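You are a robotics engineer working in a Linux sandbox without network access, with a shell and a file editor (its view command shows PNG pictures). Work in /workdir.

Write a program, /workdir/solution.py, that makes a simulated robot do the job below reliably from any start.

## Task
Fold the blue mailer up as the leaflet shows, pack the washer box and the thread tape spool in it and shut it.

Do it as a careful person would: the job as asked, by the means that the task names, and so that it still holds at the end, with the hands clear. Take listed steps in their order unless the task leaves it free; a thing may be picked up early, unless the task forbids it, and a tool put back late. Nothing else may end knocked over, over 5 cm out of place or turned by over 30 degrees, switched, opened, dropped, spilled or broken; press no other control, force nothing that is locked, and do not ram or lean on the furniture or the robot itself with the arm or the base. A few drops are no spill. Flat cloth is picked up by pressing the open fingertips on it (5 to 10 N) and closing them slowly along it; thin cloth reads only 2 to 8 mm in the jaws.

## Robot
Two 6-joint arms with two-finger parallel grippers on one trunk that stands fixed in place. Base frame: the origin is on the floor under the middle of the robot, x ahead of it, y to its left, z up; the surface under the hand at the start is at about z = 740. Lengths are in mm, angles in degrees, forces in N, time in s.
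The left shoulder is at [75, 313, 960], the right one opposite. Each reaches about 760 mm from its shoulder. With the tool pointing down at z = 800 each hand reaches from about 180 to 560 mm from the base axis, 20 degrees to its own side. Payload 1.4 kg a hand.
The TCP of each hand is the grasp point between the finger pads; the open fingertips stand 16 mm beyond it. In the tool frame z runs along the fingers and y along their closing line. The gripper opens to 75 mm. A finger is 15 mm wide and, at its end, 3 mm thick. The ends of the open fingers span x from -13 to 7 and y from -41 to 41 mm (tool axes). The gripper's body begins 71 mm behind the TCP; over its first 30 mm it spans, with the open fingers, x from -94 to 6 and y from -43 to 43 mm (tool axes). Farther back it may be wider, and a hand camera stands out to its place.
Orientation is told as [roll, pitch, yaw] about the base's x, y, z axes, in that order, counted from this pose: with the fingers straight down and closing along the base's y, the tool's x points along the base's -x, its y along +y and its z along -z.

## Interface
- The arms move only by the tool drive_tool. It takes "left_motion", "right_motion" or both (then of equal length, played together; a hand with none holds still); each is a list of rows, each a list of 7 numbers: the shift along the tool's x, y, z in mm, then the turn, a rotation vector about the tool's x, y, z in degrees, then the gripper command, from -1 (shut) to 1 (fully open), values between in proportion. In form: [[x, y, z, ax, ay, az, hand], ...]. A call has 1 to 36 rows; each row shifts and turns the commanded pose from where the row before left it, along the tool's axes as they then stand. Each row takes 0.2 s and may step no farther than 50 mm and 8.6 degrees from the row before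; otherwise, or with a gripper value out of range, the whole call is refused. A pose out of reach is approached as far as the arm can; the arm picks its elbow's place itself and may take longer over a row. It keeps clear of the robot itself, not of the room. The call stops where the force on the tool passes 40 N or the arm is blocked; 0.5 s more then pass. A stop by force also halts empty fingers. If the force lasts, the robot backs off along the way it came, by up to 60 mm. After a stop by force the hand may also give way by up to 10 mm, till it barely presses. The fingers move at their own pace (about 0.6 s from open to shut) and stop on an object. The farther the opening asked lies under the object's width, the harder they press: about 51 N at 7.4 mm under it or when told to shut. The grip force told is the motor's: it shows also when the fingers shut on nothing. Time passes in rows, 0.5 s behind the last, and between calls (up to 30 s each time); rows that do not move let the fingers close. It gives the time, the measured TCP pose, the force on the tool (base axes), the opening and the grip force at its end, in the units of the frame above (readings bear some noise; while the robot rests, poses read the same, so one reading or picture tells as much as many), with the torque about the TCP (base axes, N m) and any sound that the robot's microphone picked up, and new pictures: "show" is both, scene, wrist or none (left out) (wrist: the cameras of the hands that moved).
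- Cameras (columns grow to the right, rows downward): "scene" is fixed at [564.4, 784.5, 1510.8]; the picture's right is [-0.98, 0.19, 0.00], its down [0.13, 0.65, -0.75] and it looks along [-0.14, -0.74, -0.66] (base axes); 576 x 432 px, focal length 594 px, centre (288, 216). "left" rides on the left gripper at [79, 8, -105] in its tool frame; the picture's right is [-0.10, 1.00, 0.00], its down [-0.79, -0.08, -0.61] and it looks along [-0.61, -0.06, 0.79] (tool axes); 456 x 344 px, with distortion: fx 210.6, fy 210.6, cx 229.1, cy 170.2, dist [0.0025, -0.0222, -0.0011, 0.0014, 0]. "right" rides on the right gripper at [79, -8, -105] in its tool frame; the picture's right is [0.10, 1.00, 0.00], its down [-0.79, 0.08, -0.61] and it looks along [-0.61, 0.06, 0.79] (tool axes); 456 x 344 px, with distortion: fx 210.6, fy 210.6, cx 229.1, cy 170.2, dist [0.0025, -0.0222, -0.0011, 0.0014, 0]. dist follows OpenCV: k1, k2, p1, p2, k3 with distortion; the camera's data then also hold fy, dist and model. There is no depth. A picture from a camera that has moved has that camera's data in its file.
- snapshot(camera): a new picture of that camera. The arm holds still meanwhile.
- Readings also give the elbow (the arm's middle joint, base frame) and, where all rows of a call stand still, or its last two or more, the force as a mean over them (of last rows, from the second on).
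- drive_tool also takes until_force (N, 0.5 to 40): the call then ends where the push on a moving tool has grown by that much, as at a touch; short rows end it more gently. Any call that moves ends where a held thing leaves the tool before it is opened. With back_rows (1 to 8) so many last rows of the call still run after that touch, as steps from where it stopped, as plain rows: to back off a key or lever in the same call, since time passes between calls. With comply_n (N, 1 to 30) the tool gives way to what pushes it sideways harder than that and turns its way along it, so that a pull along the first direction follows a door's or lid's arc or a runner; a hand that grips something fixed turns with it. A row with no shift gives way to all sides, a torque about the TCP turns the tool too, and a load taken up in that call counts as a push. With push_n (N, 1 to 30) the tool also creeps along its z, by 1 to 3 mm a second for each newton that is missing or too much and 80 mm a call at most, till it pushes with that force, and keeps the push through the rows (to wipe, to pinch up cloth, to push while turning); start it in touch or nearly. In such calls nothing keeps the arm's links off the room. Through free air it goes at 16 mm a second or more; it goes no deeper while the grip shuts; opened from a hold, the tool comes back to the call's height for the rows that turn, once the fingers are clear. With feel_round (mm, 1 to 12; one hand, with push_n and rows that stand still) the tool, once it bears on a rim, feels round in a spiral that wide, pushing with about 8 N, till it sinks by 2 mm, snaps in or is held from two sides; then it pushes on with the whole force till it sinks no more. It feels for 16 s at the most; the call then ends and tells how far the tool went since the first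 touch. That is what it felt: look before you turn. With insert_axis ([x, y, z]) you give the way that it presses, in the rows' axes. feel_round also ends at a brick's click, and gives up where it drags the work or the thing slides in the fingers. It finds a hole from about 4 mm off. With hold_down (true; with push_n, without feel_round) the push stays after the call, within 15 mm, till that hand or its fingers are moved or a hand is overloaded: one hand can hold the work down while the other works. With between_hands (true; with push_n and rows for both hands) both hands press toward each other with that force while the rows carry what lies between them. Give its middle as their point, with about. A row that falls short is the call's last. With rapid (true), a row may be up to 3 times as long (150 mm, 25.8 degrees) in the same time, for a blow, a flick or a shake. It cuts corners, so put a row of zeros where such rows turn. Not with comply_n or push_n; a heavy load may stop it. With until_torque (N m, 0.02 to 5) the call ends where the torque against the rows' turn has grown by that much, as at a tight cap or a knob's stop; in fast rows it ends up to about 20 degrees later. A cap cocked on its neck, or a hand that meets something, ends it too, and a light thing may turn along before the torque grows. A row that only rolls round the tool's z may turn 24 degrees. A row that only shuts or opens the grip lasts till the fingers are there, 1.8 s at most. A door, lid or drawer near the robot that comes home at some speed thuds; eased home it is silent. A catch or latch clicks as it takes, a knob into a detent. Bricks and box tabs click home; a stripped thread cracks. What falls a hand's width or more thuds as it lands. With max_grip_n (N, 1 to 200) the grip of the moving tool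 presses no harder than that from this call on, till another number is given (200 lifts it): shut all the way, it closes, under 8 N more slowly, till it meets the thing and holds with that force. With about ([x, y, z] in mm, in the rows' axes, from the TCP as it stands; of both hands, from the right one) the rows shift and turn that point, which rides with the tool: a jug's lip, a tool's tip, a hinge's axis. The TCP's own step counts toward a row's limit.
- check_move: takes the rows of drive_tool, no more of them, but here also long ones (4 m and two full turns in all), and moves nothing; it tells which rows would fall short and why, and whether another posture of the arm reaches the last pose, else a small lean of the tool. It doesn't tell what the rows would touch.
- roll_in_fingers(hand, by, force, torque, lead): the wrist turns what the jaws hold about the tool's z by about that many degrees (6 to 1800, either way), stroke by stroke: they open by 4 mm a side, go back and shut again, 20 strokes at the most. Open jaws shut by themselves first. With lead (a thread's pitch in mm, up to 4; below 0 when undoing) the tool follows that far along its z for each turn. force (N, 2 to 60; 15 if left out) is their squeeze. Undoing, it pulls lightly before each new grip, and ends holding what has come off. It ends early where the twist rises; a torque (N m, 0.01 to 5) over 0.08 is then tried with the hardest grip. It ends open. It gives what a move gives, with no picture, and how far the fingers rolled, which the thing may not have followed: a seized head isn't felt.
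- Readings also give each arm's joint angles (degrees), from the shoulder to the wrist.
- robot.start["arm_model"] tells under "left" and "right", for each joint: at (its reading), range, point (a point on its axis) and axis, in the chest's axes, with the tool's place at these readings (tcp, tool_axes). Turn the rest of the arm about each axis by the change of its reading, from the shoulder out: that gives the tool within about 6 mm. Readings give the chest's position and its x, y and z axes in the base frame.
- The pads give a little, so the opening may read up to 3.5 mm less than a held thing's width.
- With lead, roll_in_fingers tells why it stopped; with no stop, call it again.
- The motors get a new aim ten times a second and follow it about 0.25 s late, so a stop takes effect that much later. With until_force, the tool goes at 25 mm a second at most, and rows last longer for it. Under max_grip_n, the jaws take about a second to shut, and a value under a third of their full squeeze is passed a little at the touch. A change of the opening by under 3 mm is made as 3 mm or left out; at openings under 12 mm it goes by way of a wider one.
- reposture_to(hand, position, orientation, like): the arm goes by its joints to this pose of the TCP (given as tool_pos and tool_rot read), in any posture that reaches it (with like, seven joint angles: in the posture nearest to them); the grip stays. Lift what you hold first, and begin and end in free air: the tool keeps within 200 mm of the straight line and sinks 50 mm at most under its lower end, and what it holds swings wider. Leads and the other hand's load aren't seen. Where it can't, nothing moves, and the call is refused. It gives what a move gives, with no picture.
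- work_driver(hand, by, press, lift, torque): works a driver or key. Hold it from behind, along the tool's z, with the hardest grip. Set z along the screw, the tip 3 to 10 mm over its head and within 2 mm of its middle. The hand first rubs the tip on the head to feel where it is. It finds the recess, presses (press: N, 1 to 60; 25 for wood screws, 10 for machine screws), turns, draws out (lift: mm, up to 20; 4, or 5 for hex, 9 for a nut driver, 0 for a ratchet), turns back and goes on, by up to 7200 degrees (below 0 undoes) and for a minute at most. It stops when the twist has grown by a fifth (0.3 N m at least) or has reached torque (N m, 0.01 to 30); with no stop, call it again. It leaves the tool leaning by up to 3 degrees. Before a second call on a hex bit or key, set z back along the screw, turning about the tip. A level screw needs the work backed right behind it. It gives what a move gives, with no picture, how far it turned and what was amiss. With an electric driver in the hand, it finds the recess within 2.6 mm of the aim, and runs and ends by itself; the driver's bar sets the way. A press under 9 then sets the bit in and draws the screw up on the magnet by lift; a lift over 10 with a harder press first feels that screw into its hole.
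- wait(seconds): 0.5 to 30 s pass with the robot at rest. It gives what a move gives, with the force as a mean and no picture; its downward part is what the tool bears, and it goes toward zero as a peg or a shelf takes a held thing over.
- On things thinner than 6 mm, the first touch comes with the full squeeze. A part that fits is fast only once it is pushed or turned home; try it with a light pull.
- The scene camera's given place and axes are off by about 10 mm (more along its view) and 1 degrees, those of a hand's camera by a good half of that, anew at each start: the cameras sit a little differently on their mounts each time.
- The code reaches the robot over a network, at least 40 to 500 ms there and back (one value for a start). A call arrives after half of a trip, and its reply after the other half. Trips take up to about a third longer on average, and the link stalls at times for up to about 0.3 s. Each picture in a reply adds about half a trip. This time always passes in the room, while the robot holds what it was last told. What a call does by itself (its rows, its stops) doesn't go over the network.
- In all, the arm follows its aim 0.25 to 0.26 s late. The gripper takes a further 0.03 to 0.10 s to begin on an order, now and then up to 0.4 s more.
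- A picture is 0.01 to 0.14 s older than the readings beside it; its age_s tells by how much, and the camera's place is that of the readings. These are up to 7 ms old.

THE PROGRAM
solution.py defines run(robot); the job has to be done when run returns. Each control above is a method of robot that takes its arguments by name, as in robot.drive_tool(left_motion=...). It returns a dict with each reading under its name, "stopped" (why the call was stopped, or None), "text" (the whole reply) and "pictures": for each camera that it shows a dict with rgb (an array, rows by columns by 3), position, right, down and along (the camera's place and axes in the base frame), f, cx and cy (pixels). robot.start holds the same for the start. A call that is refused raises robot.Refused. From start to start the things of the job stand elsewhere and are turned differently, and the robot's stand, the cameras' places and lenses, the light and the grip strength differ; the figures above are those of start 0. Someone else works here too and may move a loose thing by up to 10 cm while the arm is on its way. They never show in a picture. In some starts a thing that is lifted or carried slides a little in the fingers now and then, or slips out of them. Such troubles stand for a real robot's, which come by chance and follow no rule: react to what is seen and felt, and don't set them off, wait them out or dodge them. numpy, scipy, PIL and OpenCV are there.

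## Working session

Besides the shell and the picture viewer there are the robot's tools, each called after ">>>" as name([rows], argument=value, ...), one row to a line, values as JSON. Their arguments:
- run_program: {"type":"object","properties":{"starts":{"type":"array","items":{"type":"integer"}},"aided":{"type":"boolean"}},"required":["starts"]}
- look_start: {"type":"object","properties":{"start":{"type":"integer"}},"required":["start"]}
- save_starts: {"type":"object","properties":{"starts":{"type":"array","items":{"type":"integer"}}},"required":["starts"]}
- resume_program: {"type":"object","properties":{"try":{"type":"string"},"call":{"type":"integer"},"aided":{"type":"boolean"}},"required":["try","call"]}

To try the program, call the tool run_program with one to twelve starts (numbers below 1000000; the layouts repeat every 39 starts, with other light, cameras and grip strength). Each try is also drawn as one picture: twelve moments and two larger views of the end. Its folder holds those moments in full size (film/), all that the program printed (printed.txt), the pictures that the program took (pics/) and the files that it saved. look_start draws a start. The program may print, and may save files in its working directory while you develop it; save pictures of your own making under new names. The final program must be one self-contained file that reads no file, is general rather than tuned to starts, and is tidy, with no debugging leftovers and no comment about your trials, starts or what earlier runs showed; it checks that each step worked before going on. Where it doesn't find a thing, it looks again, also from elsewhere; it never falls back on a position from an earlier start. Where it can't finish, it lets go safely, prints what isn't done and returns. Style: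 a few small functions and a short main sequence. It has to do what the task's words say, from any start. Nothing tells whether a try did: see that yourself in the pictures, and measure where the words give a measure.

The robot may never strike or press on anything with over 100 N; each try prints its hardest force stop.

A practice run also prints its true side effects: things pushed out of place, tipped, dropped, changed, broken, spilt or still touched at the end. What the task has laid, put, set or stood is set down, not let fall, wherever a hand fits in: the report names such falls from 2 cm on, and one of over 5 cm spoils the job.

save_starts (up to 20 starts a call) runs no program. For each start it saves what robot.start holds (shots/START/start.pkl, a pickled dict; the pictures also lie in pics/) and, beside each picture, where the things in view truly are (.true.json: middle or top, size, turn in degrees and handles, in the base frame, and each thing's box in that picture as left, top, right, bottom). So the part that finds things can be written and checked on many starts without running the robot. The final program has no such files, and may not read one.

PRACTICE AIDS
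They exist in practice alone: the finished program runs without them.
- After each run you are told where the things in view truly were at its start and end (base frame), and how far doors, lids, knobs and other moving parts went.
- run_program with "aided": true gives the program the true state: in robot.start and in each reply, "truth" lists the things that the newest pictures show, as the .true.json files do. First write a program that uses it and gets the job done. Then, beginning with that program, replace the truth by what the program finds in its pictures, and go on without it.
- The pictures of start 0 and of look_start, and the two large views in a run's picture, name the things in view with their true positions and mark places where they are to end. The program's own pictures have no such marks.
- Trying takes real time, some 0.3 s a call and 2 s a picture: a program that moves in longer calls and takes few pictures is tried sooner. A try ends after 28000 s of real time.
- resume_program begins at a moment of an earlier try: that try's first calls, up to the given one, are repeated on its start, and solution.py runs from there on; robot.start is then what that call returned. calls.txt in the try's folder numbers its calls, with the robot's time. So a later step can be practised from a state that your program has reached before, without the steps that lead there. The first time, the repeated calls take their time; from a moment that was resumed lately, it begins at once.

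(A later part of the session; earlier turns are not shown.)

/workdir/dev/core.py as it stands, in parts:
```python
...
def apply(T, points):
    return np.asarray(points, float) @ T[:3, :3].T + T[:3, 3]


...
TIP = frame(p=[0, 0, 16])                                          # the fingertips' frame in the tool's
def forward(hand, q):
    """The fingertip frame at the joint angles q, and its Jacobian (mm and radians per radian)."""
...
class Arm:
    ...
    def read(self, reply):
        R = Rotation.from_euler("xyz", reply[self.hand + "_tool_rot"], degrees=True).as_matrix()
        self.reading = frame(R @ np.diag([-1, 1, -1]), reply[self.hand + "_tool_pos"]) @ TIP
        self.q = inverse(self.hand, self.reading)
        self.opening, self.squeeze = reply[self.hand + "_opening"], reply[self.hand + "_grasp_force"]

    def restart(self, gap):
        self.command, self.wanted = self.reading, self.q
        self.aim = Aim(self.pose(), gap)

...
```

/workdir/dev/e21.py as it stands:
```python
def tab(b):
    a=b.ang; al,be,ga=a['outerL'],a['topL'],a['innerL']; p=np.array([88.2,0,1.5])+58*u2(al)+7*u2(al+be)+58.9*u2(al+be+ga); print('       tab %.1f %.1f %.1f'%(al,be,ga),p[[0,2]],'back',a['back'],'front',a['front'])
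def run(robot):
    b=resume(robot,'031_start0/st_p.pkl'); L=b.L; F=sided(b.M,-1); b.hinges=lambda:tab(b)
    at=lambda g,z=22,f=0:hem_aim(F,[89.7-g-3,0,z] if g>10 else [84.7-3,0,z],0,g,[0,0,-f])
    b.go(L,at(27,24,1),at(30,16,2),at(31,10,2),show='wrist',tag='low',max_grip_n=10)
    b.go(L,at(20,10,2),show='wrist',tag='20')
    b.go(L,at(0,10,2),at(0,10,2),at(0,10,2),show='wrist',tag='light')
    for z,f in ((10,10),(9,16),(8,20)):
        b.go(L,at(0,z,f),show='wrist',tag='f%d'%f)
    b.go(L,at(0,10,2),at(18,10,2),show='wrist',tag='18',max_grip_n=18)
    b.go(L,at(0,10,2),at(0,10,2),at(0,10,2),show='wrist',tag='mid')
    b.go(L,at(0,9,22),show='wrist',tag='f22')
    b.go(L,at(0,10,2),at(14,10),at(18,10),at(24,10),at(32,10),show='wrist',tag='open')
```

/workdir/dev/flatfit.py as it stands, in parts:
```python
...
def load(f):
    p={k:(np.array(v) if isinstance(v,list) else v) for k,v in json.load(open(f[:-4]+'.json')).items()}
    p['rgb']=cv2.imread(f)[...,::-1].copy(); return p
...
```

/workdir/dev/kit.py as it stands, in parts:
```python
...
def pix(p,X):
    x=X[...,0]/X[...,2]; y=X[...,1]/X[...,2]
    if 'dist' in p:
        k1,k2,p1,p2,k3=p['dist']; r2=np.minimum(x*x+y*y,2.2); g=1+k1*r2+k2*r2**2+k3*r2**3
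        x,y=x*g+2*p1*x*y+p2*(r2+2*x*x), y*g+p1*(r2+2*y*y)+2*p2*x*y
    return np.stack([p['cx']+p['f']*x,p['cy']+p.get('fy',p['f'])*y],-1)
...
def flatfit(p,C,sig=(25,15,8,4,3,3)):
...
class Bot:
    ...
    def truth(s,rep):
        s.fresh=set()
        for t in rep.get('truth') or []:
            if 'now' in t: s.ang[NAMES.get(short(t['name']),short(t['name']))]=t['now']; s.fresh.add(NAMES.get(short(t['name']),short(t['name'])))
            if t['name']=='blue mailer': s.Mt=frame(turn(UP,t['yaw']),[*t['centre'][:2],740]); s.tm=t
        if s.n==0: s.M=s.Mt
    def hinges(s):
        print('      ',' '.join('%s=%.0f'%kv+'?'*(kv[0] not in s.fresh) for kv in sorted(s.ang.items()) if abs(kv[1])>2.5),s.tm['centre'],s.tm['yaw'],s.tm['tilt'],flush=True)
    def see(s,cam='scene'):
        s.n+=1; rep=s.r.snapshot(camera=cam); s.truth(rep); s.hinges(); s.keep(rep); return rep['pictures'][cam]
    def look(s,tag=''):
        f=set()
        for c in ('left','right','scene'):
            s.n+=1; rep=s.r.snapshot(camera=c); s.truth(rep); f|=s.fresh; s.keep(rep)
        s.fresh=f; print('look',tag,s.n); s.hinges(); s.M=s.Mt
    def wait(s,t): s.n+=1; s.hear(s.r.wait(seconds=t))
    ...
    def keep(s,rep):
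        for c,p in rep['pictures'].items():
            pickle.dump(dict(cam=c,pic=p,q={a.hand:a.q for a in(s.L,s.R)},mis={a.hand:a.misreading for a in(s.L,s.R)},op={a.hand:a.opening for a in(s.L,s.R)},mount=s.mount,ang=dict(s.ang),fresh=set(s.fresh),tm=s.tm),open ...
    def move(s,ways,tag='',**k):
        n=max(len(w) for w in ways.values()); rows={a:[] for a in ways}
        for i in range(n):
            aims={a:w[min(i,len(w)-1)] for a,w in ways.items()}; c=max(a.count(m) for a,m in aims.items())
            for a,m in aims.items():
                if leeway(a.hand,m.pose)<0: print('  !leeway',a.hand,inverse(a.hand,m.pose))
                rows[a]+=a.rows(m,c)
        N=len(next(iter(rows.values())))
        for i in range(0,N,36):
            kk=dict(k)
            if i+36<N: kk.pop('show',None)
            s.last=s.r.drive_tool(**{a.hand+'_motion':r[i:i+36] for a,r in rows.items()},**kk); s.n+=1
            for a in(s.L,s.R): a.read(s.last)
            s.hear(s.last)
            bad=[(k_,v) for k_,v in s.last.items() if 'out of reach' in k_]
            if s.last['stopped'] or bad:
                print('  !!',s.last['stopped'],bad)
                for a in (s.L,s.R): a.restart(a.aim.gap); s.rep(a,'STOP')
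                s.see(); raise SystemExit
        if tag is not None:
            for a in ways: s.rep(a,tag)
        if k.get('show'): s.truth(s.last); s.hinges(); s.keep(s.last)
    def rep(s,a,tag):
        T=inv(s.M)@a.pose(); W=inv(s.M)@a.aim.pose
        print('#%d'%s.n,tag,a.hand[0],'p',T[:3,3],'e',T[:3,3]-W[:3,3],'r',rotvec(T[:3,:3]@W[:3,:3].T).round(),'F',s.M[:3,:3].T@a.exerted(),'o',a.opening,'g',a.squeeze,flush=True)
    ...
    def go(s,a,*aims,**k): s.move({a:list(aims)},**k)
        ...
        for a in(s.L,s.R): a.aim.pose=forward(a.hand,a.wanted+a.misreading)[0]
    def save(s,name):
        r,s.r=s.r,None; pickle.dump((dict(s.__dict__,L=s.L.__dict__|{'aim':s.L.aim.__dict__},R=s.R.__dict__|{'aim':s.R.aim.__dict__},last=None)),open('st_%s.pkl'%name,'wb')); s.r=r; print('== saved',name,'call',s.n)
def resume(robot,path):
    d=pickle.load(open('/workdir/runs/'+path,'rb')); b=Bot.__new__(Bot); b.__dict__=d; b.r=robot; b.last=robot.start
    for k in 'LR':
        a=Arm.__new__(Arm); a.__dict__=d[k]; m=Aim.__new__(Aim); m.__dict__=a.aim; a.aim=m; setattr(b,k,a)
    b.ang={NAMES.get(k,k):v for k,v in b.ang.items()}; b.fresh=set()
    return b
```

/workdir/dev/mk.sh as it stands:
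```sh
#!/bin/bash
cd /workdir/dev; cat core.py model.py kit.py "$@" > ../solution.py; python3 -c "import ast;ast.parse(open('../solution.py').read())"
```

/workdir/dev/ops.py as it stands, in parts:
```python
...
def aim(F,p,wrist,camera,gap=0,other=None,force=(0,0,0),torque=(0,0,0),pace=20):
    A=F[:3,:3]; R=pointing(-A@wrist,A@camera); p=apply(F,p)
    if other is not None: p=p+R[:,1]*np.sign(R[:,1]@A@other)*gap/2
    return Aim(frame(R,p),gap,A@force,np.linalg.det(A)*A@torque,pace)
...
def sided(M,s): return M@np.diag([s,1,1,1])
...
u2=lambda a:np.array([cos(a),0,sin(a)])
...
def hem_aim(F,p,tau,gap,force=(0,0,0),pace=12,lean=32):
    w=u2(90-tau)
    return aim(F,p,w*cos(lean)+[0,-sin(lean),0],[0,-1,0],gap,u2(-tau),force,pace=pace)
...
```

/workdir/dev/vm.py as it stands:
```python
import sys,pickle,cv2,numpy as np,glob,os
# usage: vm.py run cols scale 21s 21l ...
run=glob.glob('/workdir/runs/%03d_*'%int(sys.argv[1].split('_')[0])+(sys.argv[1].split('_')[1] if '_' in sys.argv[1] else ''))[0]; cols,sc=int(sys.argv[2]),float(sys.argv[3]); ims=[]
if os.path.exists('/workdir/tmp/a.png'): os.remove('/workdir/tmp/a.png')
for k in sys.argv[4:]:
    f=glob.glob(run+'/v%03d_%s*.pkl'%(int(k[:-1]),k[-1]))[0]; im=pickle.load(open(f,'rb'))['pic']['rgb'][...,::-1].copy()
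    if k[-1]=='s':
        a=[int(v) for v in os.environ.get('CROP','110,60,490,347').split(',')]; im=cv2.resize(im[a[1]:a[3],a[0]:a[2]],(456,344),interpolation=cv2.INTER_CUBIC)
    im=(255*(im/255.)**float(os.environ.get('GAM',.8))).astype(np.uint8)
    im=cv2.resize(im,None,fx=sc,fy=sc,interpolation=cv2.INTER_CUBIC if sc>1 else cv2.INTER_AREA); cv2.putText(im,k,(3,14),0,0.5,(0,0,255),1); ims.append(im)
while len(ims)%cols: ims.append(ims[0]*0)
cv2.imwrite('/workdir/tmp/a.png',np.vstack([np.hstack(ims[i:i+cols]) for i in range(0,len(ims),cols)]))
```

```bash
cd /workdir/dev; python3 - <<'E'
s=open('kit.py').read()
s=s.replace("""                for a in (s.L,s.R): a.restart(a.aim.gap); s.rep(a,'STOP')
""","""                old={a:a.aim for a in(s.L,s.R)}
                for a in (s.L,s.R): a.restart(a.aim.gap)
                if 'left the tool' in str(s.last['stopped']): return s.move({a:[old[a]] for a in old},tag,**k)
                for a in (s.L,s.R): s.rep(a,'STOP')
""")
open('kit.py','w').write(s)
E
./mk.sh ops.py e21.py
```

```text
(no output)
```

>>> resume_program(try="031", call=84, aided=true)

```text
refused: try: one of 023_start0, 024_start0, 025_start0, 026_start0, 027_start0, 028_start0, 029_start0, 030_start0, 031_start0, 032_start0, 033_start0, 034_start0
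```

>>> resume_program(try="031_start0", call=84, aided=true)

```text
start 0: the program ran to its end; ended at 250 s after 10 calls; force stops 0; side effects: returns lid is still touched; returns left side is still touched; returns left inner is still touched; picture: runs/035_start0/film.png
truly, at the start (base frame, mm): blue mailer middle [364.0, 16.0, 741.0], turned -137.0 degrees; washer box middle [567.0, 229.0, 749.0], turned -178.0 degrees; blue mailer inside top [366.0, 13.0, 743.0], turned -137.0 degrees; thread tape spool middle [633.0, 96.0, 748.0], turned 35.0 degrees; blue mailer right outer wall middle [278.0, -65.0, 741.0], turned to -0.0 degrees (shut 90.0, open 0.0); blue mailer right wall top middle [254.0, -87.0, 741.0], turned to 0.0 degrees (shut 90.0, open 0.0); blue mailer right front ear middle [229.0, 1.0, 741.0], turned to -0.0 degrees (shut 90.0, open 0.0); blue mailer right inner wall middle [231.0, -109.0, 741.0], turned to 0.0 degrees (shut 90.0, open 0.0); blue mailer right back ear middle [340.0, -118.0, 741.0], turned to 0.0 degrees (shut 90.0, open 0.0); blue mailer front wall middle [307.0, 76.0, 741.0], turned to -0.0 degrees (shut 90.0, open 0.0); blue mailer back wall middle [421.0, -45.0, 741.0], turned to -0.0 degrees (shut 90.0, open 0.0); blue mailer right lid wing middle [405.0, -172.0, 741.0], turned to 0.0 degrees (shut 90.0, open 0.0); blue mailer lid middle [476.0, -104.0, 741.0], turned to -0.0 degrees (shut 90.0, open 0.0); blue mailer left front ear middle [387.0, 149.0, 741.0], turned to -0.0 degrees (shut 90.0, open 0.0); blue mailer left outer wall middle [449.0, 96.0, 741.0], turned to -0.0 degrees (shut 90.0, open 0.0); blue mailer left back ear middle [499.0, 30.0, 741.0], turned to 0.0 degrees (shut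 90.0, open 0.0)
truly, at the end (base frame, mm): blue mailer middle [397.0, -1.0, 742.0], turned -94.0 degrees; washer box middle [567.0, 229.0, 749.0], turned -178.0 degrees; blue mailer inside top [401.0, -1.0, 743.0], turned -94.0 degrees; thread tape spool middle [633.0, 96.0, 748.0], turned 35.0 degrees; blue mailer left inner wall middle [403.0, 71.0, 777.0], turned to 93.1 degrees (shut 90.0, open 0.0); blue mailer left outer wall middle [404.0, 88.0, 771.0], turned to 88.4 degrees (shut 90.0, open 0.0); blue mailer right lid wing middle [448.0, -103.0, 852.0], turned to -0.5 degrees (shut 90.0, open 0.0); blue mailer left front ear middle [369.0, 87.0, 772.0], turned to 89.2 degrees (shut 90.0, open 0.0); blue mailer left wall top middle [404.0, 86.0, 801.0], turned to 64.4 degrees (shut 90.0, open 0.0); blue mailer left back ear middle [436.0, 82.0, 770.0], turned to 89.3 degrees (shut 90.0, open 0.0); blue mailer lid middle [456.0, -5.0, 852.0], turned to 1.4 degrees (shut 90.0, open 0.0); blue mailer front wall middle [339.0, 4.0, 770.0], turned to 81.7 degrees (shut 90.0, open 0.0); blue mailer right back ear middle [422.0, -91.0, 770.0], turned to 83.0 degrees (shut 90.0, open 0.0); blue mailer back wall middle [453.0, -5.0, 771.0], turned to 87.0 degrees (shut 90.0, open 0.0); blue mailer tuck flap middle [458.0, -5.0, 930.0], turned to -0.0 degrees (shut 90.0, open 0.0); blue mailer left lid wing middle [463.0, 93.0, 852.0], turned to 0.0 degrees (shut 90.0, open 0.0)
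truly, parts that move: blue mailer right outer wall turns from 90 (shut) to 0 (open) degrees: -0 at the start, -0 to -0 on the way, -0 at the end; blue mailer right wall top turns from 90 (shut) to 0 (open) degrees: 0 at the start, 0 to 0 on the way, 0 at the end; blue mailer right front ear turns from 90 (shut) to 0 (open) degrees: -0 at the start, -0 to -0 on the way, -0 at the end; blue mailer right inner wall turns from 90 (shut) to 0 (open) degrees: 0 at the start, 0 to 0 on the way, 0 at the end; blue mailer right back ear turns from 90 (shut) to 0 (open) degrees: 0 at the start, 0 to 83.2 on the way, 83 at the end; blue mailer front wall turns from 90 (shut) to 0 (open) degrees: -0 at the start, -0 to 82.5 on the way, 81.7 at the end; blue mailer back wall turns from 90 (shut) to 0 (open) degrees: -0 at the start, -0 to 87 on the way, 87 at the end; blue mailer right lid wing turns from 90 (shut) to 0 (open) degrees: 0 at the start, -0.5 to 0.2 on the way, -0.5 at the end
#85 low l p [-75.8  -3.6   8.5] e [-4.6 -3.6 -1.5] r [-1.  1.  0.] F [ 0.2 -0.  -1.3] o 30.0 g 1.6
       tab 88.8 82.2 77.6 [61.   5.7] back 85.9 front 82.5
#86 20 l p [-79.6  -6.    5.6] e [-2.9 -6.  -4.4] r [-1.  1. -0.] F [-0.1  0.1 -1.9] o 19.2 g 6.0
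       tab 89.3 76.0 94.0 [71.2  3.4] back 85.9 front 82.3
#87 light l p [-82.2  -7.2   5.7] e [-0.5 -7.2 -4.3] r [-1.  0. -0.] F [-0.3  0.7 -2.7] o 9.0 g 15.7
       tab 90.0 69.6 110.5 [81.7  3. ] back 86.6 front 82.1
#88 f10 l p [-81.8  -9.4   3.7] e [-0.1 -9.4 -6.3] r [-2.  0. -1.] F [-0.7  0.3 -9.6] o 9.0 g 12.7
       tab 90.0 69.7 110.4 [81.7  3. ] back 86.6 front 82.1
#89 f16 l p [-82.1 -12.    1.7] e [ -0.4 -12.   -7.3] r [-2.  0. -1.] F [ -0.9   0.4 -15.4] o 9.0 g 12.9
       tab 89.9 70.3 109.8 [81.7  3. ] back 86.6 front 82.1
#90 f20 l p [-82.6 -14.   -0.4] e [ -0.9 -14.   -8.4] r [-2.  0. -1.] F [ -1.    0.2 -19.3] o 9.0 g 12.9
       tab 89.9 71.1 109.0 [81.7  2.9] back 86.6 front 82.1
#91 18 l p [-82.1  -8.6   5.2] e [-4.4 -8.6 -4.8] r [-2.  1. -0.] F [-0.1  0.4 -0.9] o 17.8 g 0.1
       tab 89.8 70.9 108.0 [80.5  2.9] back 86.5 front 82.2
#92 mid l p [-83.7  -7.9   5.7] e [-2.  -7.9 -4.3] r [-1.  0. -1.] F [-0.3  0.5 -1.9] o 8.8 g 30.5
       tab 90.0 69.1 111.0 [81.8  3.1] back 86.6 front 82.1
#93 f22 l p [-84.5 -16.1  -1.1] e [ -2.8 -16.1 -10.1] r [-3.  0. -1.] F [ -1.1   0.1 -20.8] o 8.5 g 30.4
       tab 90.0 69.1 110.9 [81.7  3.1] back 86.6 front 82.1
#94 open l p [-74.5  -2.7   8.3] e [-3.8 -2.7 -1.7] r [-1.  1.  0.] F [ 0.2 -0.1  0.9] o 32.0 g 0.8
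       tab 88.4 64.4 93.1 [59.5  8.9] back 87.0 front 81.7
```

```bash
cd /workdir/dev; python3 vm.py 35 2 1.5 85l 88l 91l 94l
```

```text
(no output)
```

View /workdir/tmp/a.png

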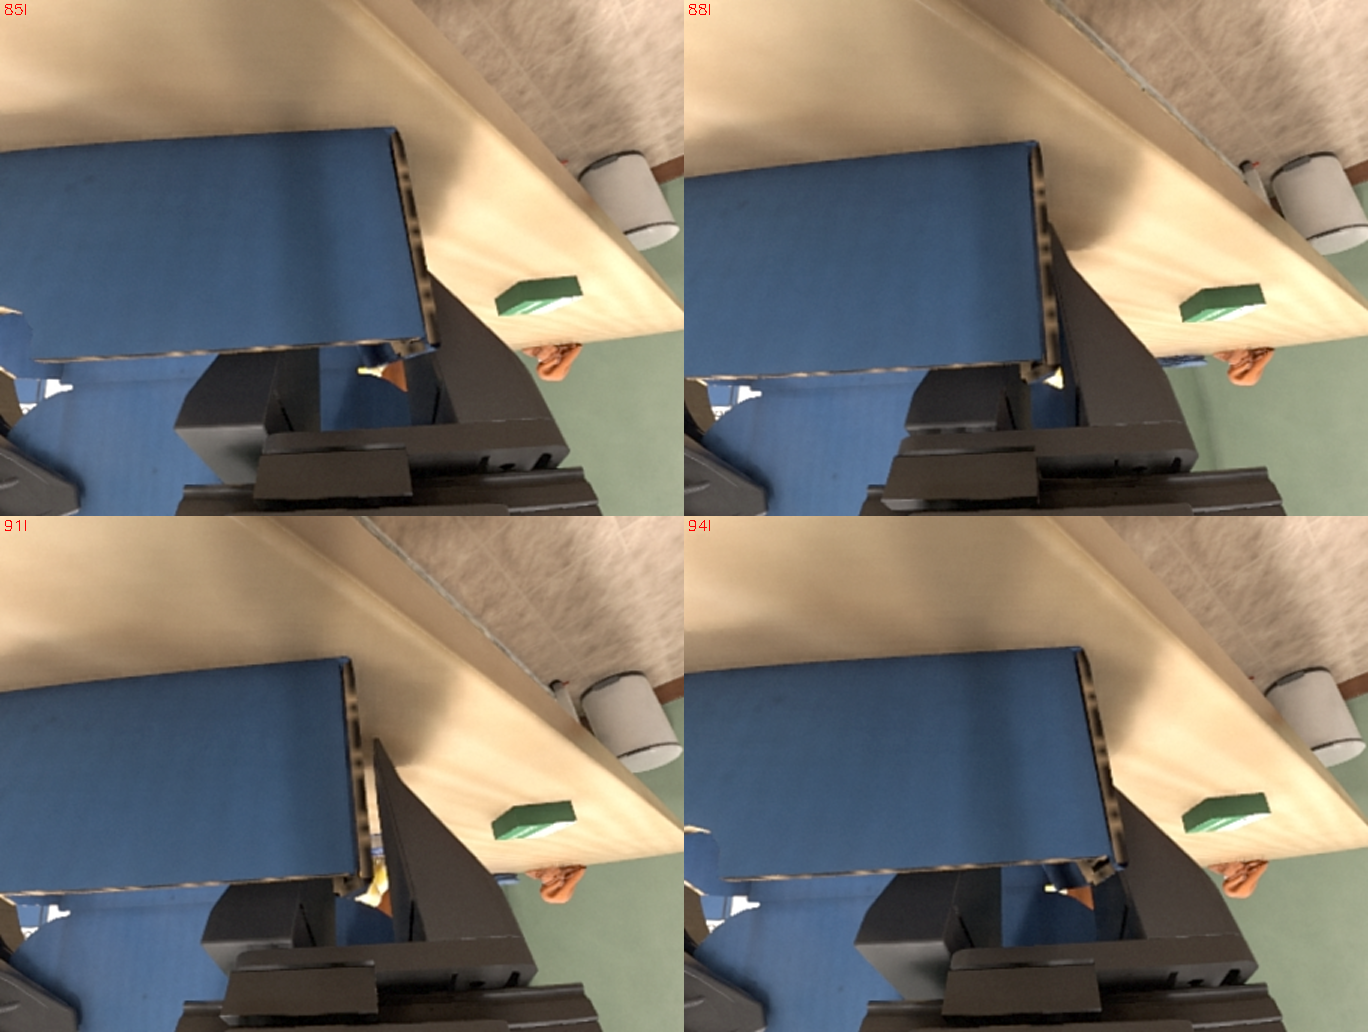

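```bash
cd /workdir; ls runs; ls runs/013_start0 runs/013_start0/pics | head -60; cat runs/013_start0/pics/*left.json | head -30
```

```text
003_start0
004_start0
005_start0
006_start18
007_start18
008_start0
009_start0
010_start18
011_start0
012_start1
012_start10
013_start0
014_start0
015_start0
016_start0
017_start0
018_start0
019_start0
020_start0
021_start0
022_start0
023_start0
024_start0
025_start0
026_start0
027_start0
028_start0
029_start0
030_start0
031_start0
032_start0
033_start0
034_start0
035_start0
runs/013_start0:
calls.txt
film
film.png
pics
printed.txt
solution.py
st_cal.pkl
st_one.pkl
v003_right.pkl
v005_right.pkl
v007_right.pkl
v009_right.pkl
v012_left.pkl
v014_left.pkl
v016_left.pkl
v018_left.pkl
v020_scene.pkl
v021_left.pkl
v021_scene.pkl
v022_left.pkl
v022_scene.pkl
v023_left.pkl
v023_scene.pkl
v024_left.pkl
v024_scene.pkl
v025_left.pkl
v025_scene.pkl
v026_left.pkl
v026_scene.pkl
v027_left.pkl
v027_scene.pkl
v028_left.pkl
v028_scene.pkl
v029_left.pkl
v029_scene.pkl
v030_left.pkl
v030_scene.pkl

runs/013_start0/pics:
000_left.json
000_left.png
000_right.json
000_right.png
000_scene.json
000_scene.png
004_right.json
004_right.png
006_right.json
006_right.png
009_right.json
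009_right.png
011_right.json
011_right.png
015_left.json
015_left.png
018_left.json
018_left.png
021_left.json
021_left.png
{"position": [156.2, 497.4, 1127.5], "right": [0.0959, 0.9953, 0.0125], "down": [0.7879, -0.0837, 0.6101], "along": [0.6083, -0.0487, -0.7922], "f": 210.6, "cx": 229.1, "cy": 170.2, "fy": 210.6, "dist": [0.0025, -0.0222, -0.0011, 0.0014, 0], "model": "radial", "age_s": 0.025}{"position": [296.5, 90.5, 980.6], "right": [0.7481, 0.6635, 0.012], "down": [0.4737, -0.5466, 0.6905], "along": [0.4646, -0.5109, -0.7232], "f": 210.6, "cx": 229.1, "cy": 170.2, "fy": 210.6, "dist": [0.0025, -0.0222, -0.0011, 0.0014, 0], "model": "radial", "age_s": 0.045}{"position": [405.6, 109.7, 904.2], "right": [0.8969, -0.4402, -0.0421], "down": [-0.173, -0.4369, 0.8827], "along": [-0.407, -0.7844, -0.4679], "f": 210.6, "cx": 229.1, "cy": 170.2, "fy": 210.6, "dist": [0.0025, -0.0222, -0.0011, 0.0014, 0], "model": "radial", "age_s": 0.036}{"position": [266.6, -20.4, 905.6], "right": [-0.3433, 0.9317, 0.1183], "down": [0.4839, 0.0675, 0.8725], "along": [0.8049, 0.3568, -0.474], "f": 210.6, "cx": 229.1, "cy": 170.2, "fy": 210.6, "dist": [0.0025, -0.0222, -0.0011, 0.0014, 0], "model": "radial", "age_s": 0.047}{"position": [262.2, 120.0, 892.5], "right": [0.7423, 0.6685, 0.0446], "down": [0.2653, -0.3544, 0.8967], "along": [0.6152, -0.6538, -0.4404], "f": 210.6, "cx": 229.1, "cy": 170.2, "fy": 210.6, "dist": [0.0025, -0.0222, -0.0011, 0.0014, 0], "model": "radial", "age_s": 0.031}{"position": [355.0, 198.0, 853.5], "right": [0.4276, -0.6525, 0.6257], "down": [-0.8917, -0.1909, 0.4103], "along": [-0.1483, -0.7333, -0.6635], "f": 210.6, "cx": 229.1, "cy": 170.2, "fy": 210.6, "dist": [0.0025, -0.0222, -0.0011, 0.0014, 0], "model": "radial", "age_s": 0.033}{"position": [353.5, 198.4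, 854.7], "right": [0.424, -0.6493, 0.6313], "down": [-0.895, -0.1937, 0.4018], "along": [-0.1385, -0.7354, -0.6633], "f": 210.6, "cx": 229.1, "cy": 170.2, "fy": 210.6, "dist": [0.0025, -0.0222, -0.0011, 0.0014, 0], "model": "radial", "age_s": 0.053}{"position": [351.6, 200.3, 854.0], "right": [0.4313, -0.6531, 0.6225], "down": [-0.891, -0.2002, 0.4073], "along": [-0.1413, -0.7304, -0.6683], "f": 210.6, "cx": 229.1, "cy": 170.2, "fy": 210.6, "dist": [0.0025, -0.0222, -0.0011, 0.0014, 0], "model": "radial", "age_s": 0.053}{"position": [351.6, 200.2, 855.1], "right": [0.4295, -0.6496, 0.6274], "down": [-0.8928, -0.2011, 0.403], "along": [-0.1356, -0.7333, -0.6663], "f": 210.6, "cx": 229.1, "cy": 170.2, "fy": 210.6, "dist": [0.0025, -0.0222, -0.0011, 0.0014, 0], "model": "radial", "age_s": 0.034}{"position": [381.4, 165.4, 862.9], "right": [0.5603, -0.78, 0.2787], "down": [-0.7529, -0.3393, 0.564], "along": [-0.3453, -0.5258, -0.7773], "f": 210.6, "cx": 229.1, "cy": 170.2, "fy": 210.6, "dist": [0.0025, -0.0222, -0.0011, 0.0014, 0], "model": "radial", "age_s": 0.045}{"position": [395.5, 151.4, 863.2], "right": [0.581, -0.8045, 0.1232], "down": [-0.6876, -0.4042, 0.6032], "along": [-0.4355, -0.4351, -0.788], "f": 210.6, "cx": 229.1, "cy": 170.2, "fy": 210.6, "dist": [0.0025, -0.0222, -0.0011, 0.0014, 0], "model": "radial", "age_s": 0.048}{"position": [418.9, 127.8, 862.2], "right": [0.5802, -0.8026, -0.1386], "down": [-0.574, -0.5236, 0.6296], "along": [-0.5779, -0.2857, -0.7645], "f": 210.6, "cx": 229.1, "cy": 170.2, "fy": 210.6, "dist": [0.0025, -0.0222, -0.0011, 0.0014, 0], "model": "radial", "age_s": 0.049}{"position": [440.4, 103.7, 855.7], "right": [0.5308, -0.7497, -0.3952], "down": [-0.4657, -0.6476, 0.6032], "along": [-0.7082, -0.1362, -0.6929], "f": 210.6, "cx": 229.1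, "cy": 170.2, "fy": 210.6, "dist": [0.0025, -0.0222, -0.0011, 0.0014, 0], "model": "radial", "age_s": 0.041}{"position": [365.6, 182.7, 855.8], "right": [0.5194, -0.7368, 0.4328], "down": [-0.8161, -0.2776, 0.5068], "along": [-0.2534, -0.6165, -0.7455], "f": 210.6, "cx": 229.1, "cy": 170.2, "fy": 210.6, "dist": [0.0025, -0.0222, -0.0011, 0.0014, 0], "model": "radial", "age_s": 0.047}{"position": [367.7, 183.6, 904.8], "right": [0.5006, -0.7308, 0.464], "down": [-0.8283, -0.2487, 0.502], "along": [-0.2515, -0.6357, -0.7298], "f": 210.6, "cx": 229.1, "cy": 170.2, "fy": 210.6, "dist": [0.0025, -0.0222, -0.0011, 0.0014, 0], "model": "radial", "age_s": 0.045}
```

```bash
cd /workdir/dev; cat > s1.py <<'E'
import os,sys
for f in ('core.py','model.py','kit.py'): exec(open(f).read())
d=pickle.load(open('/workdir/runs/013_start0/st_cal.pkl','rb')); M=d['M']; out=[]
for n,h in ((5,'right'),(7,'right'),(9,'right'),(14,'left'),(16,'left'),(18,'left')):
    v=pickle.load(open('/workdir/runs/013_start0/v%03d_%s.pkl'%(n,h),'rb'))
    p=v['pic']; q=v['q'][h] if isinstance(v['q'],dict) else v['q']
    mis=d[h[0].upper()]['misreading']
    C,k,r=flatfit(p,inv(M)@forward(h,q+mis)[0]@inv(TIP)@d['mount'][h]); print(n,k,r,C[:3,3])
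    row=[]
    for x0 in (81,-81,207,-207):
        xs=x0+np.arange(-12,12,1/7); ys=np.arange(48,-48,-1/7*2.5)
        X=np.stack([*np.meshgrid(xs,ys),np.full((len(ys),len(xs)),3.)],-1); u=pix(p,apply(inv(C),X)).astype(np.float32)
        im=cv2.remap(p['rgb'],u[...,0],u[...,1],cv2.INTER_CUBIC)[...,::-1].copy()
        for t in range(-10,11,2): cv2.line(im,(84+7*t,0),(84+7*t,10 if t else 20),(0,0,255)); cv2.line(im,(84+7*t,130),(84+7*t,138 if t else 148),(0,0,255))
        row.append(im)
    out.append(np.hstack(row))
cv2.imwrite('/workdir/tmp/a.png',np.vstack([np.hstack(out[i:i+2]) for i in (0,2,4)]))
E
python3 s1.py
```

```text
5 221 0.1579155155300882 [ 47.  -84.9 166.6]
7 133 0.28556529350337795 [ 32.2  91.9 162. ]
9 181 0.09152563456034446 [142.4  15.6 152.6]
14 145 0.1257732564144404 [-89.7 -44.2 158.6]
16 170 0.1084137310548546 [ 76.3 -34.2 157.8]
18 196 0.1787651739576983 [  -0.  -137.9  144.4]
```

View /workdir/tmp/a.png

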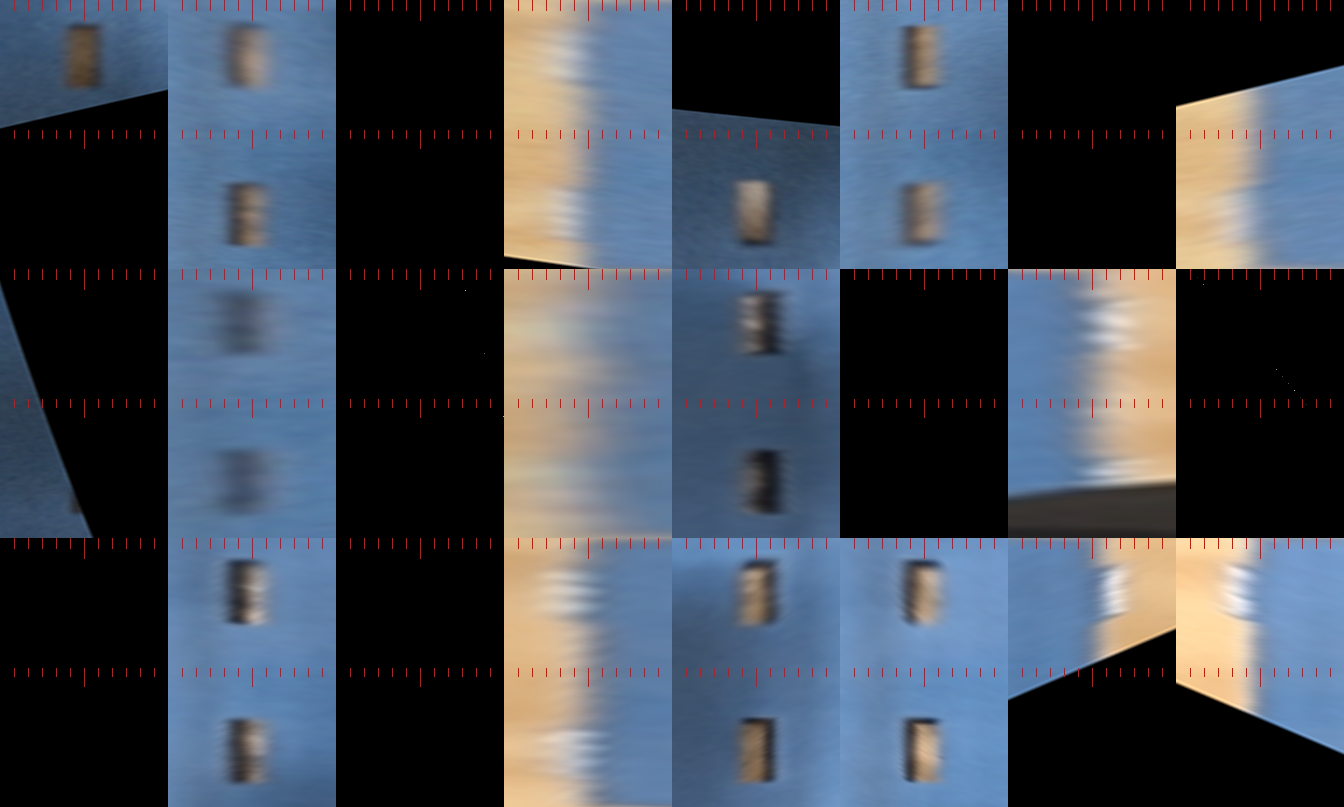

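```bash
cd /workdir/dev; cat > e22.py <<'E'
def tab(b):
    a=b.ang; al,be,ga=a['outerL'],a['topL'],a['innerL']; p=np.array([88.2,0,1.5])+58*u2(al)+7*u2(al+be)+58.9*u2(al+be+ga); print('       tab %.1f %.1f %.1f  x %.2f z %.2f'%(al,be,ga,p[0],p[2]),'back',a['back'],'front',a['front'])
def run(robot):
    b=resume(robot,'031_start0/st_p.pkl'); L=b.L; F=sided(b.M,-1); b.hinges=lambda:tab(b)
    at=lambda g,z=22,f=0:hem_aim(F,[89.7-g-3,0,z] if g>10 else [84.7-3,0,z],0,g,[0,0,-f])
    b.go(L,at(27,24,1),at(30,18,1),at(31,15,1),show='wrist',tag='low',max_grip_n=10)
    b.go(L,at(20,15,1),show='wrist',tag='20')
    b.go(L,at(0,15,1),at(0,15,1),at(0,15,1),show='wrist',tag='light')
    for z,f in ((15,8),(14,16),(12,24)):
        b.go(L,at(0,z,f),show='wrist',tag='f%d'%f)
    b.go(L,at(0,13,3),show='wrist',tag='f3')
    b.go(L,at(14,13,3),at(18,13,2),show='wrist',tag='18')
    o=lambda z:hem_aim(F,[65,0,z],0,36)
    b.go(L,o(15),o(45),show='wrist',tag='open')
    top=lambda dz,f=0:hem_aim(F,np.array([79,0,63+dz])-14*u2(90-58),58,60,[0,0,-f])
    b.go(L,hem_aim(F,[62,0,62],25,55),top(10),top(0,2),show='both',tag='touch')
    for f in (6,10,15,20,26):
        b.go(L,top(-1,f),show='wrist',tag='f%d'%f)
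    b.go(L,top(0,2),top(12),show='both',tag='up')
E
./mk.sh ops.py e22.py
```

```text
(no output)
```

>>> resume_program(try="031_start0", call=84, aided=true)

```text
start 0: the program ran to its end; ended at 259 s after 17 calls; force stops 0; side effects: none; picture: runs/036_start0/film.png
truly, at the start (base frame, mm): blue mailer middle [364.0, 16.0, 741.0], turned -137.0 degrees; washer box middle [567.0, 229.0, 749.0], turned -178.0 degrees; blue mailer inside top [366.0, 13.0, 743.0], turned -137.0 degrees; thread tape spool middle [633.0, 96.0, 748.0], turned 35.0 degrees; blue mailer right outer wall middle [278.0, -65.0, 741.0], turned to -0.0 degrees (shut 90.0, open 0.0); blue mailer right wall top middle [254.0, -87.0, 741.0], turned to 0.0 degrees (shut 90.0, open 0.0); blue mailer right front ear middle [229.0, 1.0, 741.0], turned to -0.0 degrees (shut 90.0, open 0.0); blue mailer right inner wall middle [231.0, -109.0, 741.0], turned to 0.0 degrees (shut 90.0, open 0.0); blue mailer right back ear middle [340.0, -118.0, 741.0], turned to 0.0 degrees (shut 90.0, open 0.0); blue mailer front wall middle [307.0, 76.0, 741.0], turned to -0.0 degrees (shut 90.0, open 0.0); blue mailer back wall middle [421.0, -45.0, 741.0], turned to -0.0 degrees (shut 90.0, open 0.0); blue mailer right lid wing middle [405.0, -172.0, 741.0], turned to 0.0 degrees (shut 90.0, open 0.0); blue mailer lid middle [476.0, -104.0, 741.0], turned to -0.0 degrees (shut 90.0, open 0.0); blue mailer left front ear middle [387.0, 149.0, 741.0], turned to -0.0 degrees (shut 90.0, open 0.0); blue mailer left outer wall middle [449.0, 96.0, 741.0], turned to -0.0 degrees (shut 90.0, open 0.0); blue mailer left back ear middle [499.0, 30.0, 741.0], turned to 0.0 degrees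 (shut 90.0, open 0.0)
truly, at the end (base frame, mm): blue mailer middle [395.0, -5.0, 741.0], turned -93.0 degrees; washer box middle [567.0, 229.0, 749.0], turned -178.0 degrees; blue mailer inside top [399.0, -6.0, 743.0], turned -93.0 degrees; thread tape spool middle [633.0, 96.0, 748.0], turned 35.0 degrees; blue mailer left wall top middle [400.0, 80.0, 800.0], turned to 78.5 degrees (shut 90.0, open 0.0); blue mailer left outer wall middle [400.0, 83.0, 771.0], turned to 89.6 degrees (shut 90.0, open 0.0); blue mailer right lid wing middle [449.0, -107.0, 852.0], turned to -0.5 degrees (shut 90.0, open 0.0); blue mailer left inner wall middle [400.0, 76.0, 772.0], turned to 100.7 degrees (shut 90.0, open 0.0); blue mailer left front ear middle [366.0, 81.0, 772.0], turned to 89.6 degrees (shut 90.0, open 0.0); blue mailer left back ear middle [432.0, 78.0, 770.0], turned to 89.5 degrees (shut 90.0, open 0.0); blue mailer lid middle [454.0, -8.0, 852.0], turned to 1.3 degrees (shut 90.0, open 0.0); blue mailer right back ear middle [423.0, -95.0, 770.0], turned to 83.0 degrees (shut 90.0, open 0.0); blue mailer left lid wing middle [459.0, 90.0, 852.0], turned to 0.0 degrees (shut 90.0, open 0.0); blue mailer tuck flap middle [456.0, -9.0, 930.0], turned to -0.0 degrees (shut 90.0, open 0.0); blue mailer front wall middle [338.0, -2.0, 770.0], turned to 82.7 degrees (shut 90.0, open 0.0); blue mailer back wall middle [451.0, -8.0, 771.0], turned to 87.0 degrees (shut 90.0, open 0.0)
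truly, parts that move: blue mailer right outer wall turns from 90 (shut) to 0 (open) degrees: -0 at the start, -0 to -0 on the way, -0 at the end; blue mailer right wall top turns from 90 (shut) to 0 (open) degrees: 0 at the start, 0 to 0 on the way, 0 at the end; blue mailer right front ear turns from 90 (shut) to 0 (open) degrees: -0 at the start, -0 to -0 on the way, -0 at the end; blue mailer right inner wall turns from 90 (shut) to 0 (open) degrees: 0 at the start, 0 to 0 on the way, 0 at the end; blue mailer right back ear turns from 90 (shut) to 0 (open) degrees: 0 at the start, 0 to 83.2 on the way, 83 at the end; blue mailer front wall turns from 90 (shut) to 0 (open) degrees: -0 at the start, -0 to 82.7 on the way, 82.7 at the end; blue mailer back wall turns from 90 (shut) to 0 (open) degrees: -0 at the start, -0 to 87.2 on the way, 87 at the end; blue mailer right lid wing turns from 90 (shut) to 0 (open) degrees: 0 at the start, -0.5 to 0.2 on the way, -0.5 at the end
F [-0.2 -0.1 -0.8] o 19.0 g 3.9
#87 20 r p [ 61.7  49.5 111.7] e [-0.3 -0.5 -1.8] r [-0. -0. -0.] F [ 0.5 -0.5  0. ] o 7.2 g 0.4
       tab 89.0 78.6 90.7  x 70.43 z 3.32 back 86.3 front 82.5
#88 light l p [-80.7  -2.5  14.1] e [ 1.  -2.5 -0.9] r [-0. -0. -1.] F [-0.7 -0.3 -0.4] o 9.0 g 17.7
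       tab 89.9 70.4 109.7  x 81.71 z 2.96 back 87.0 front 82.0
#89 f8 l p [-80.6  -4.4  12.7] e [ 1.1 -4.4 -2.3] r [-1. -0. -1.] F [-0.8 -0.2 -7.1] o 9.0 g 17.1
       tab 89.9 70.5 109.6  x 81.71 z 2.95 back 87.0 front 82.1
#90 f16 l p [-81.1  -7.4   9.8] e [ 0.6 -7.4 -4.2] r [-1. -0. -1.] F [ -1.   -0.2 -14.2] o 9.0 g 16.6
       tab 89.9 70.8 109.3  x 81.69 z 2.91 back 87.0 front 82.1
#91 f24 l p [-82.3 -12.    2.4] e [ -0.6 -12.   -9.6] r [-3.  0. -2.] F [ -1.4  -0.9 -20.7] o 9.2 g 18.5
       tab 89.9 74.5 105.7  x 81.66 z 2.48 back 87.2 front 82.3
#92 f3 l p [-80.9  -3.7   9.4] e [ 0.8 -3.7 -3.6] r [-1. -0. -1.] F [-0.9 -0.6 -0.7] o 9.0 g 16.9
       tab 89.8 76.0 104.3  x 81.72 z 2.32 back 87.2 front 82.5
#93 18 l p [-82.8  -7.3   5.3] e [-5.1 -7.3 -7.7] r [-2.  1. -0.] F [-0.2 -0.6  1.7] o 17.8 g 0.0
       tab 89.7 75.3 103.8  x 80.51 z 2.42 back 87.1 front 82.5
#94 open l p [-83.7  -1.   44.5] e [-0.7 -1.  -0.5] r [-0. -0. -0.] F [-0.4 -0.6  1.3] o 35.8 g 0.0
       tab 89.7 75.3 103.8  x 80.51 z 2.42 back 87.2 front 82.5
#95 touch l p [-85.6  -3.1  25.6] e [-2.6 -3.1 -4.6] r [-2.  1.  0.] F [ 0.9  0.8 -0.5] o 60.8 g 0.5
       tab 89.7 75.4 103.7  x 80.51 z 2.41 back 87.1 front 82.5
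#96 f6 l p [-86.2  -3.6  24.3] e [-3.2 -3.6 -4.9] r [-2.  1.  0.] F [ 2.2  1.5 -5.7] o 60.5 g 0.1
       tab 89.7 75.4 103.7  x 80.51 z 2.41 back 87.1 front 82.5
#97 f10 l p [-85.9  -4.2  22.6] e [-2.9 -4.2 -6.5] r [-2.  1.  0.] F [ 1.8  1.1 -9.8] o 60.2 g 0.1
       tab 89.7 75.4 103.7  x 80.51 z 2.41 back 87.1 front 82.5
#98 f15 l p [-86.1  -5.7  20.8] e [-3.1 -5.7 -8.4] r [-2.  1.  0.] F [  1.6   0.9 -14.3] o 60.2 g 0.0
       tab 89.7 75.6 103.5  x 80.50 z 2.39 back 87.1 front 82.5
#99 f20 l p [-86.7  -7.3  18.8] e [ -3.7  -7.3 -10.3] r [-3.  1.  0.] F [  1.6   0.7 -19.3] o 60.0 g 0.1
       tab 89.6 76.6 102.5  x 80.47 z 2.28 back 87.1 front 82.6
#100 f26 l p [-87.2 -11.1  14.1] e [ -4.2 -11.1 -15.1] r [-4.  1. -0.] F [  0.8  -0.  -24.2] o 59.8 g 0.1
       tab 89.6 78.2 100.9  x 80.43 z 2.09 back 87.1 front 82.7
#101 up l p [-85.2  -3.1  40.7] e [-2.1 -3.1 -1.4] r [-1. -0.  0.] F [ 2.9  1.8 -1.8] o 60.8 g 0.1
       tab 89.6 78.5 100.7  x 80.52 z 2.05 back 87.0 front 82.7
```

```bash
cd /workdir/dev; python3 - <<'E'
s=open('kit.py').read()
s=s.replace("""        if k.get('show'): s.truth(s.last); s.hinges(); s.keep(s.last)
""","""        if k.get('show'): s.truth(s.last); s.hinges(); s.keep(s.last)
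        s.save(s.n,True)
""")
s=s.replace("def save(s,name):","def save(s,name,quiet=False):").replace("""pickle.dump((dict(s.__dict__,L=""","""pickle.dump((dict({k:v for k,v in s.__dict__.items() if k!='hinges'},L=""").replace("s.r=r; print('== saved',name,'call',s.n)","s.r=r\n        if not quiet: print('== saved',name,'call',s.n)")
s=s.replace("s.hinges(); s.M=s.Mt","s.hinges(); s.M=s.Mt; s.save(s.n,True)")
open('kit.py','w').write(s)
E
cat > e22.py <<'E'
def tab(b):
    a=b.ang; al,be,ga=a['outerL'],a['topL'],a['innerL']; p=np.array([88.2,0,1.5])+58*u2(al)+7*u2(al+be)+58.9*u2(al+be+ga); print('       tab %.1f %.1f %.1f  x %.2f z %.2f'%(al,be,ga,p[0],p[2]),'back',a['back'],'front',a['front'],b.last['time_s'])
def run(robot):
    b=resume(robot,'031_start0/st_p.pkl'); L=b.L; F=sided(b.M,-1); b.hinges=lambda:tab(b)
    at=lambda g,z=22,f=0:hem_aim(F,[89.7-g-3,0,z] if g>10 else [84.7-3,0,z],0,g,[0,0,-f])
    b.go(L,at(27,24,1),at(30,20,1),at(31,18,1),tag=None,max_grip_n=10)
    b.go(L,at(20,18,1),at(0,18,1),at(0,18,1),at(0,18,1),show='wrist',tag='light')
    b.go(L,at(0,18,24),show='wrist',tag='f24')
    for i in range(3):
        b.wait(2); b.see('left')
    b.go(L,at(0,18,31),show='wrist',tag='f31')
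    for i in range(2):
        b.wait(2); b.see('left')
    b.go(L,at(0,15,3),show='wrist',tag='f3')
    b.go(L,at(14,13,3),at(18,13,2),show='wrist',tag='18')
E
./mk.sh ops.py e22.py
```

```text
(no output)
```

>>> resume_program(try="031_start0", call=84, aided=true)

```text
start 0: the program ran to its end; ended at 248 s after 11 calls; force stops 0; side effects: returns is still touched; returns left side is still touched; returns left inner is still touched; picture: runs/037_start0/film.png
truly, at the start (base frame, mm): blue mailer middle [364.0, 16.0, 741.0], turned -137.0 degrees; washer box middle [567.0, 229.0, 749.0], turned -178.0 degrees; blue mailer inside top [366.0, 13.0, 743.0], turned -137.0 degrees; thread tape spool middle [633.0, 96.0, 748.0], turned 35.0 degrees; blue mailer right outer wall middle [278.0, -65.0, 741.0], turned to -0.0 degrees (shut 90.0, open 0.0); blue mailer right wall top middle [254.0, -87.0, 741.0], turned to 0.0 degrees (shut 90.0, open 0.0); blue mailer right front ear middle [229.0, 1.0, 741.0], turned to -0.0 degrees (shut 90.0, open 0.0); blue mailer right inner wall middle [231.0, -109.0, 741.0], turned to 0.0 degrees (shut 90.0, open 0.0); blue mailer right back ear middle [340.0, -118.0, 741.0], turned to 0.0 degrees (shut 90.0, open 0.0); blue mailer front wall middle [307.0, 76.0, 741.0], turned to -0.0 degrees (shut 90.0, open 0.0); blue mailer back wall middle [421.0, -45.0, 741.0], turned to -0.0 degrees (shut 90.0, open 0.0); blue mailer right lid wing middle [405.0, -172.0, 741.0], turned to 0.0 degrees (shut 90.0, open 0.0); blue mailer lid middle [476.0, -104.0, 741.0], turned to -0.0 degrees (shut 90.0, open 0.0); blue mailer left front ear middle [387.0, 149.0, 741.0], turned to -0.0 degrees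 (shut 90.0, open 0.0); blue mailer left outer wall middle [449.0, 96.0, 741.0], turned to -0.0 degrees (shut 90.0, open 0.0); blue mailer left back ear middle [499.0, 30.0, 741.0], turned to 0.0 degrees (shut 90.0, open 0.0)
truly, at the end (base frame, mm): blue mailer middle [388.0, 3.0, 741.0], turned -92.0 degrees; washer box middle [567.0, 229.0, 749.0], turned -178.0 degrees; blue mailer inside top [392.0, 3.0, 743.0], turned -92.0 degrees; thread tape spool middle [633.0, 96.0, 748.0], turned 35.0 degrees; blue mailer right lid wing middle [448.0, -97.0, 852.0], turned to -0.8 degrees (shut 90.0, open 0.0); blue mailer left outer wall middle [390.0, 91.0, 771.0], turned to 90.1 degrees (shut 90.0, open 0.0); blue mailer left inner wall middle [390.0, 85.0, 773.0], turned to 106.6 degrees (shut 90.0, open 0.0); blue mailer left front ear middle [356.0, 89.0, 772.0], turned to 89.7 degrees (shut 90.0, open 0.0); blue mailer left wall top middle [390.0, 88.0, 800.0], turned to 73.6 degrees (shut 90.0, open 0.0); blue mailer left back ear middle [423.0, 87.0, 771.0], turned to 89.7 degrees (shut 90.0, open 0.0); blue mailer lid middle [451.0, 1.0, 852.0], turned to 0.2 degrees (shut 90.0, open 0.0); blue mailer right back ear middle [418.0, -86.0, 771.0], turned to 83.0 degrees (shut 90.0, open 0.0); blue mailer front wall middle [330.0, 5.0, 770.0], turned to 82.4 degrees (shut 90.0, open 0.0); blue mailer tuck flap middle [457.0, 1.0, 929.0], turned to -0.0 degrees (shut 90.0, open 0.0); blue mailer back wall middle [444.0, 2.0, 771.0], turned to 85.4 degrees (shut 90.0, open 0.0); blue mailer left lid wing middle [453.0, 100.0, 852.0], turned to 0.0 degrees (shut 90.0, open 0.0)
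truly, parts that move: blue mailer right outer wall turns from 90 (shut) to 0 (open) degrees: -0 at the start, -0 to -0 on the way, -0 at the end; blue mailer right wall top turns from 90 (shut) to 0 (open) degrees: 0 at the start, 0 to 0 on the way, 0 at the end; blue mailer right front ear turns from 90 (shut) to 0 (open) degrees: -0 at the start, -0 to -0 on the way, -0 at the end; blue mailer right inner wall turns from 90 (shut) to 0 (open) degrees: 0 at the start, 0 to 0 on the way, 0 at the end; blue mailer right back ear turns from 90 (shut) to 0 (open) degrees: 0 at the start, 0 to 83.2 on the way, 83 at the end; blue mailer front wall turns from 90 (shut) to 0 (open) degrees: -0 at the start, -0 to 82.4 on the way, 82.4 at the end; blue mailer back wall turns from 90 (shut) to 0 (open) degrees: -0 at the start, -0 to 86.8 on the way, 85.4 at the end; blue mailer right lid wing turns from 90 (shut) to 0 (open) degrees: 0 at the start, -0.8 to 0.2 on the way, -0.8 at the end
#86 light l p [-79.8  -2.1  17.9] e [ 1.9 -2.1 -0.1] r [ 0. -0.  0.] F [ 0.   0.9 -3.1] o 16.8 g 10.1
       tab 90.0 73.7 96.7  x 71.66 z 3.39 back 86.2 front 82.3 237.1
#87 f24 l p [-90.1 -24.6  -0.3] e [ -8.4 -24.6 -18.3] r [-5.  1. -1.] F [ -1.9  -1.6 -17.5] o 9.2 g 7.5
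       tab 90.2 72.6 107.6  x 81.72 z 2.67 back 85.5 front 82.3 239.3
       tab 90.2 73.2 107.0  x 81.70 z 2.60 back 85.5 front 82.4 239.3
       tab 90.2 73.5 106.7  x 81.69 z 2.57 back 85.5 front 82.4 239.3
       tab 90.2 73.6 106.6  x 81.69 z 2.55 back 85.4 front 82.4 239.3
  TEXT 94 left hand out of reach, approached as far as the arm can: row 1 (row 1: the arm would meet the robot's body; short by 9.0 mm and 2.0 degrees) ['stopped', 'text', 'time_s', 'left hand out of reach, approached as far as the arm can', "left joints allow a turn about the tool's z of", 'truth', 'pictures']
  !! None [('left hand out of reach, approached as far as the arm can', "row 1 (row 1: the arm would meet the robot's body; short by 9.0 mm and 2.0 degrees)")]
#94 STOP l p [-90.6 -25.5  -0.8] e [0. 0. 0.] r [0. 0. 0.] F [-0.2 -0.1  0. ] o 9.2 g 7.5
#94 STOP r p [ 61.7  48.8 111.1] e [0. 0. 0.] r [0. 0. 0.] F [ 1.  -0.6  0.2] o 7.2 g 0.1
       tab 90.1 73.6 106.6  x 81.69 z 2.57 back 85.4 front 82.4 248.0
```

```bash
cd /workdir/dev; cat > e23.py <<'E'
def tab(b):
    a=b.ang; al,be,ga=a['outerL'],a['topL'],a['innerL']; p=np.array([88.2,0,1.5])+58*u2(al)+7*u2(al+be)+58.9*u2(al+be+ga); print('       tab %.1f %.1f %.1f  x %.2f z %.2f'%(al,be,ga,p[0],p[2]),'back',a['back'],'front',a['front'],b.last['time_s'])
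def run(robot):
    b=resume(robot,'037_start0/st_87.pkl'); L=b.L; F=sided(b.M,-1); b.hinges=lambda:tab(b); b.n=93
    at=lambda g,z=22,f=0:hem_aim(F,[89.7-g-3,0,z] if g>10 else [84.7-3,0,z],0,g,[0,0,-f])
    b.go(L,at(0,10,2),show='wrist',tag='f2')
    o=lambda z:hem_aim(F,[65,0,z],0,36,pace=25)
    b.go(L,at(18,12,1),o(15),o(85),show='both',tag='open'); b.M=b.Mt; F=sided(b.M,-1)
    top=lambda z,f=0,pace=20:aim(F,[80,0,z],[0,0,1],[1,0,0],40,force=[0,0,-f],pace=pace)
    b.go(L,top(85),top(63,2,10),show='both',tag='touch')
    for f in (12,20,26,32):
        b.go(L,top(61,f),show='wrist',tag='f%d'%f); print(b.last['left_contact_force']); b.wait(1); b.see('left')
    b.go(L,top(62,2),top(80),show='both',tag='up')
E
./mk.sh ops.py e23.py
```

```text
(no output)
```

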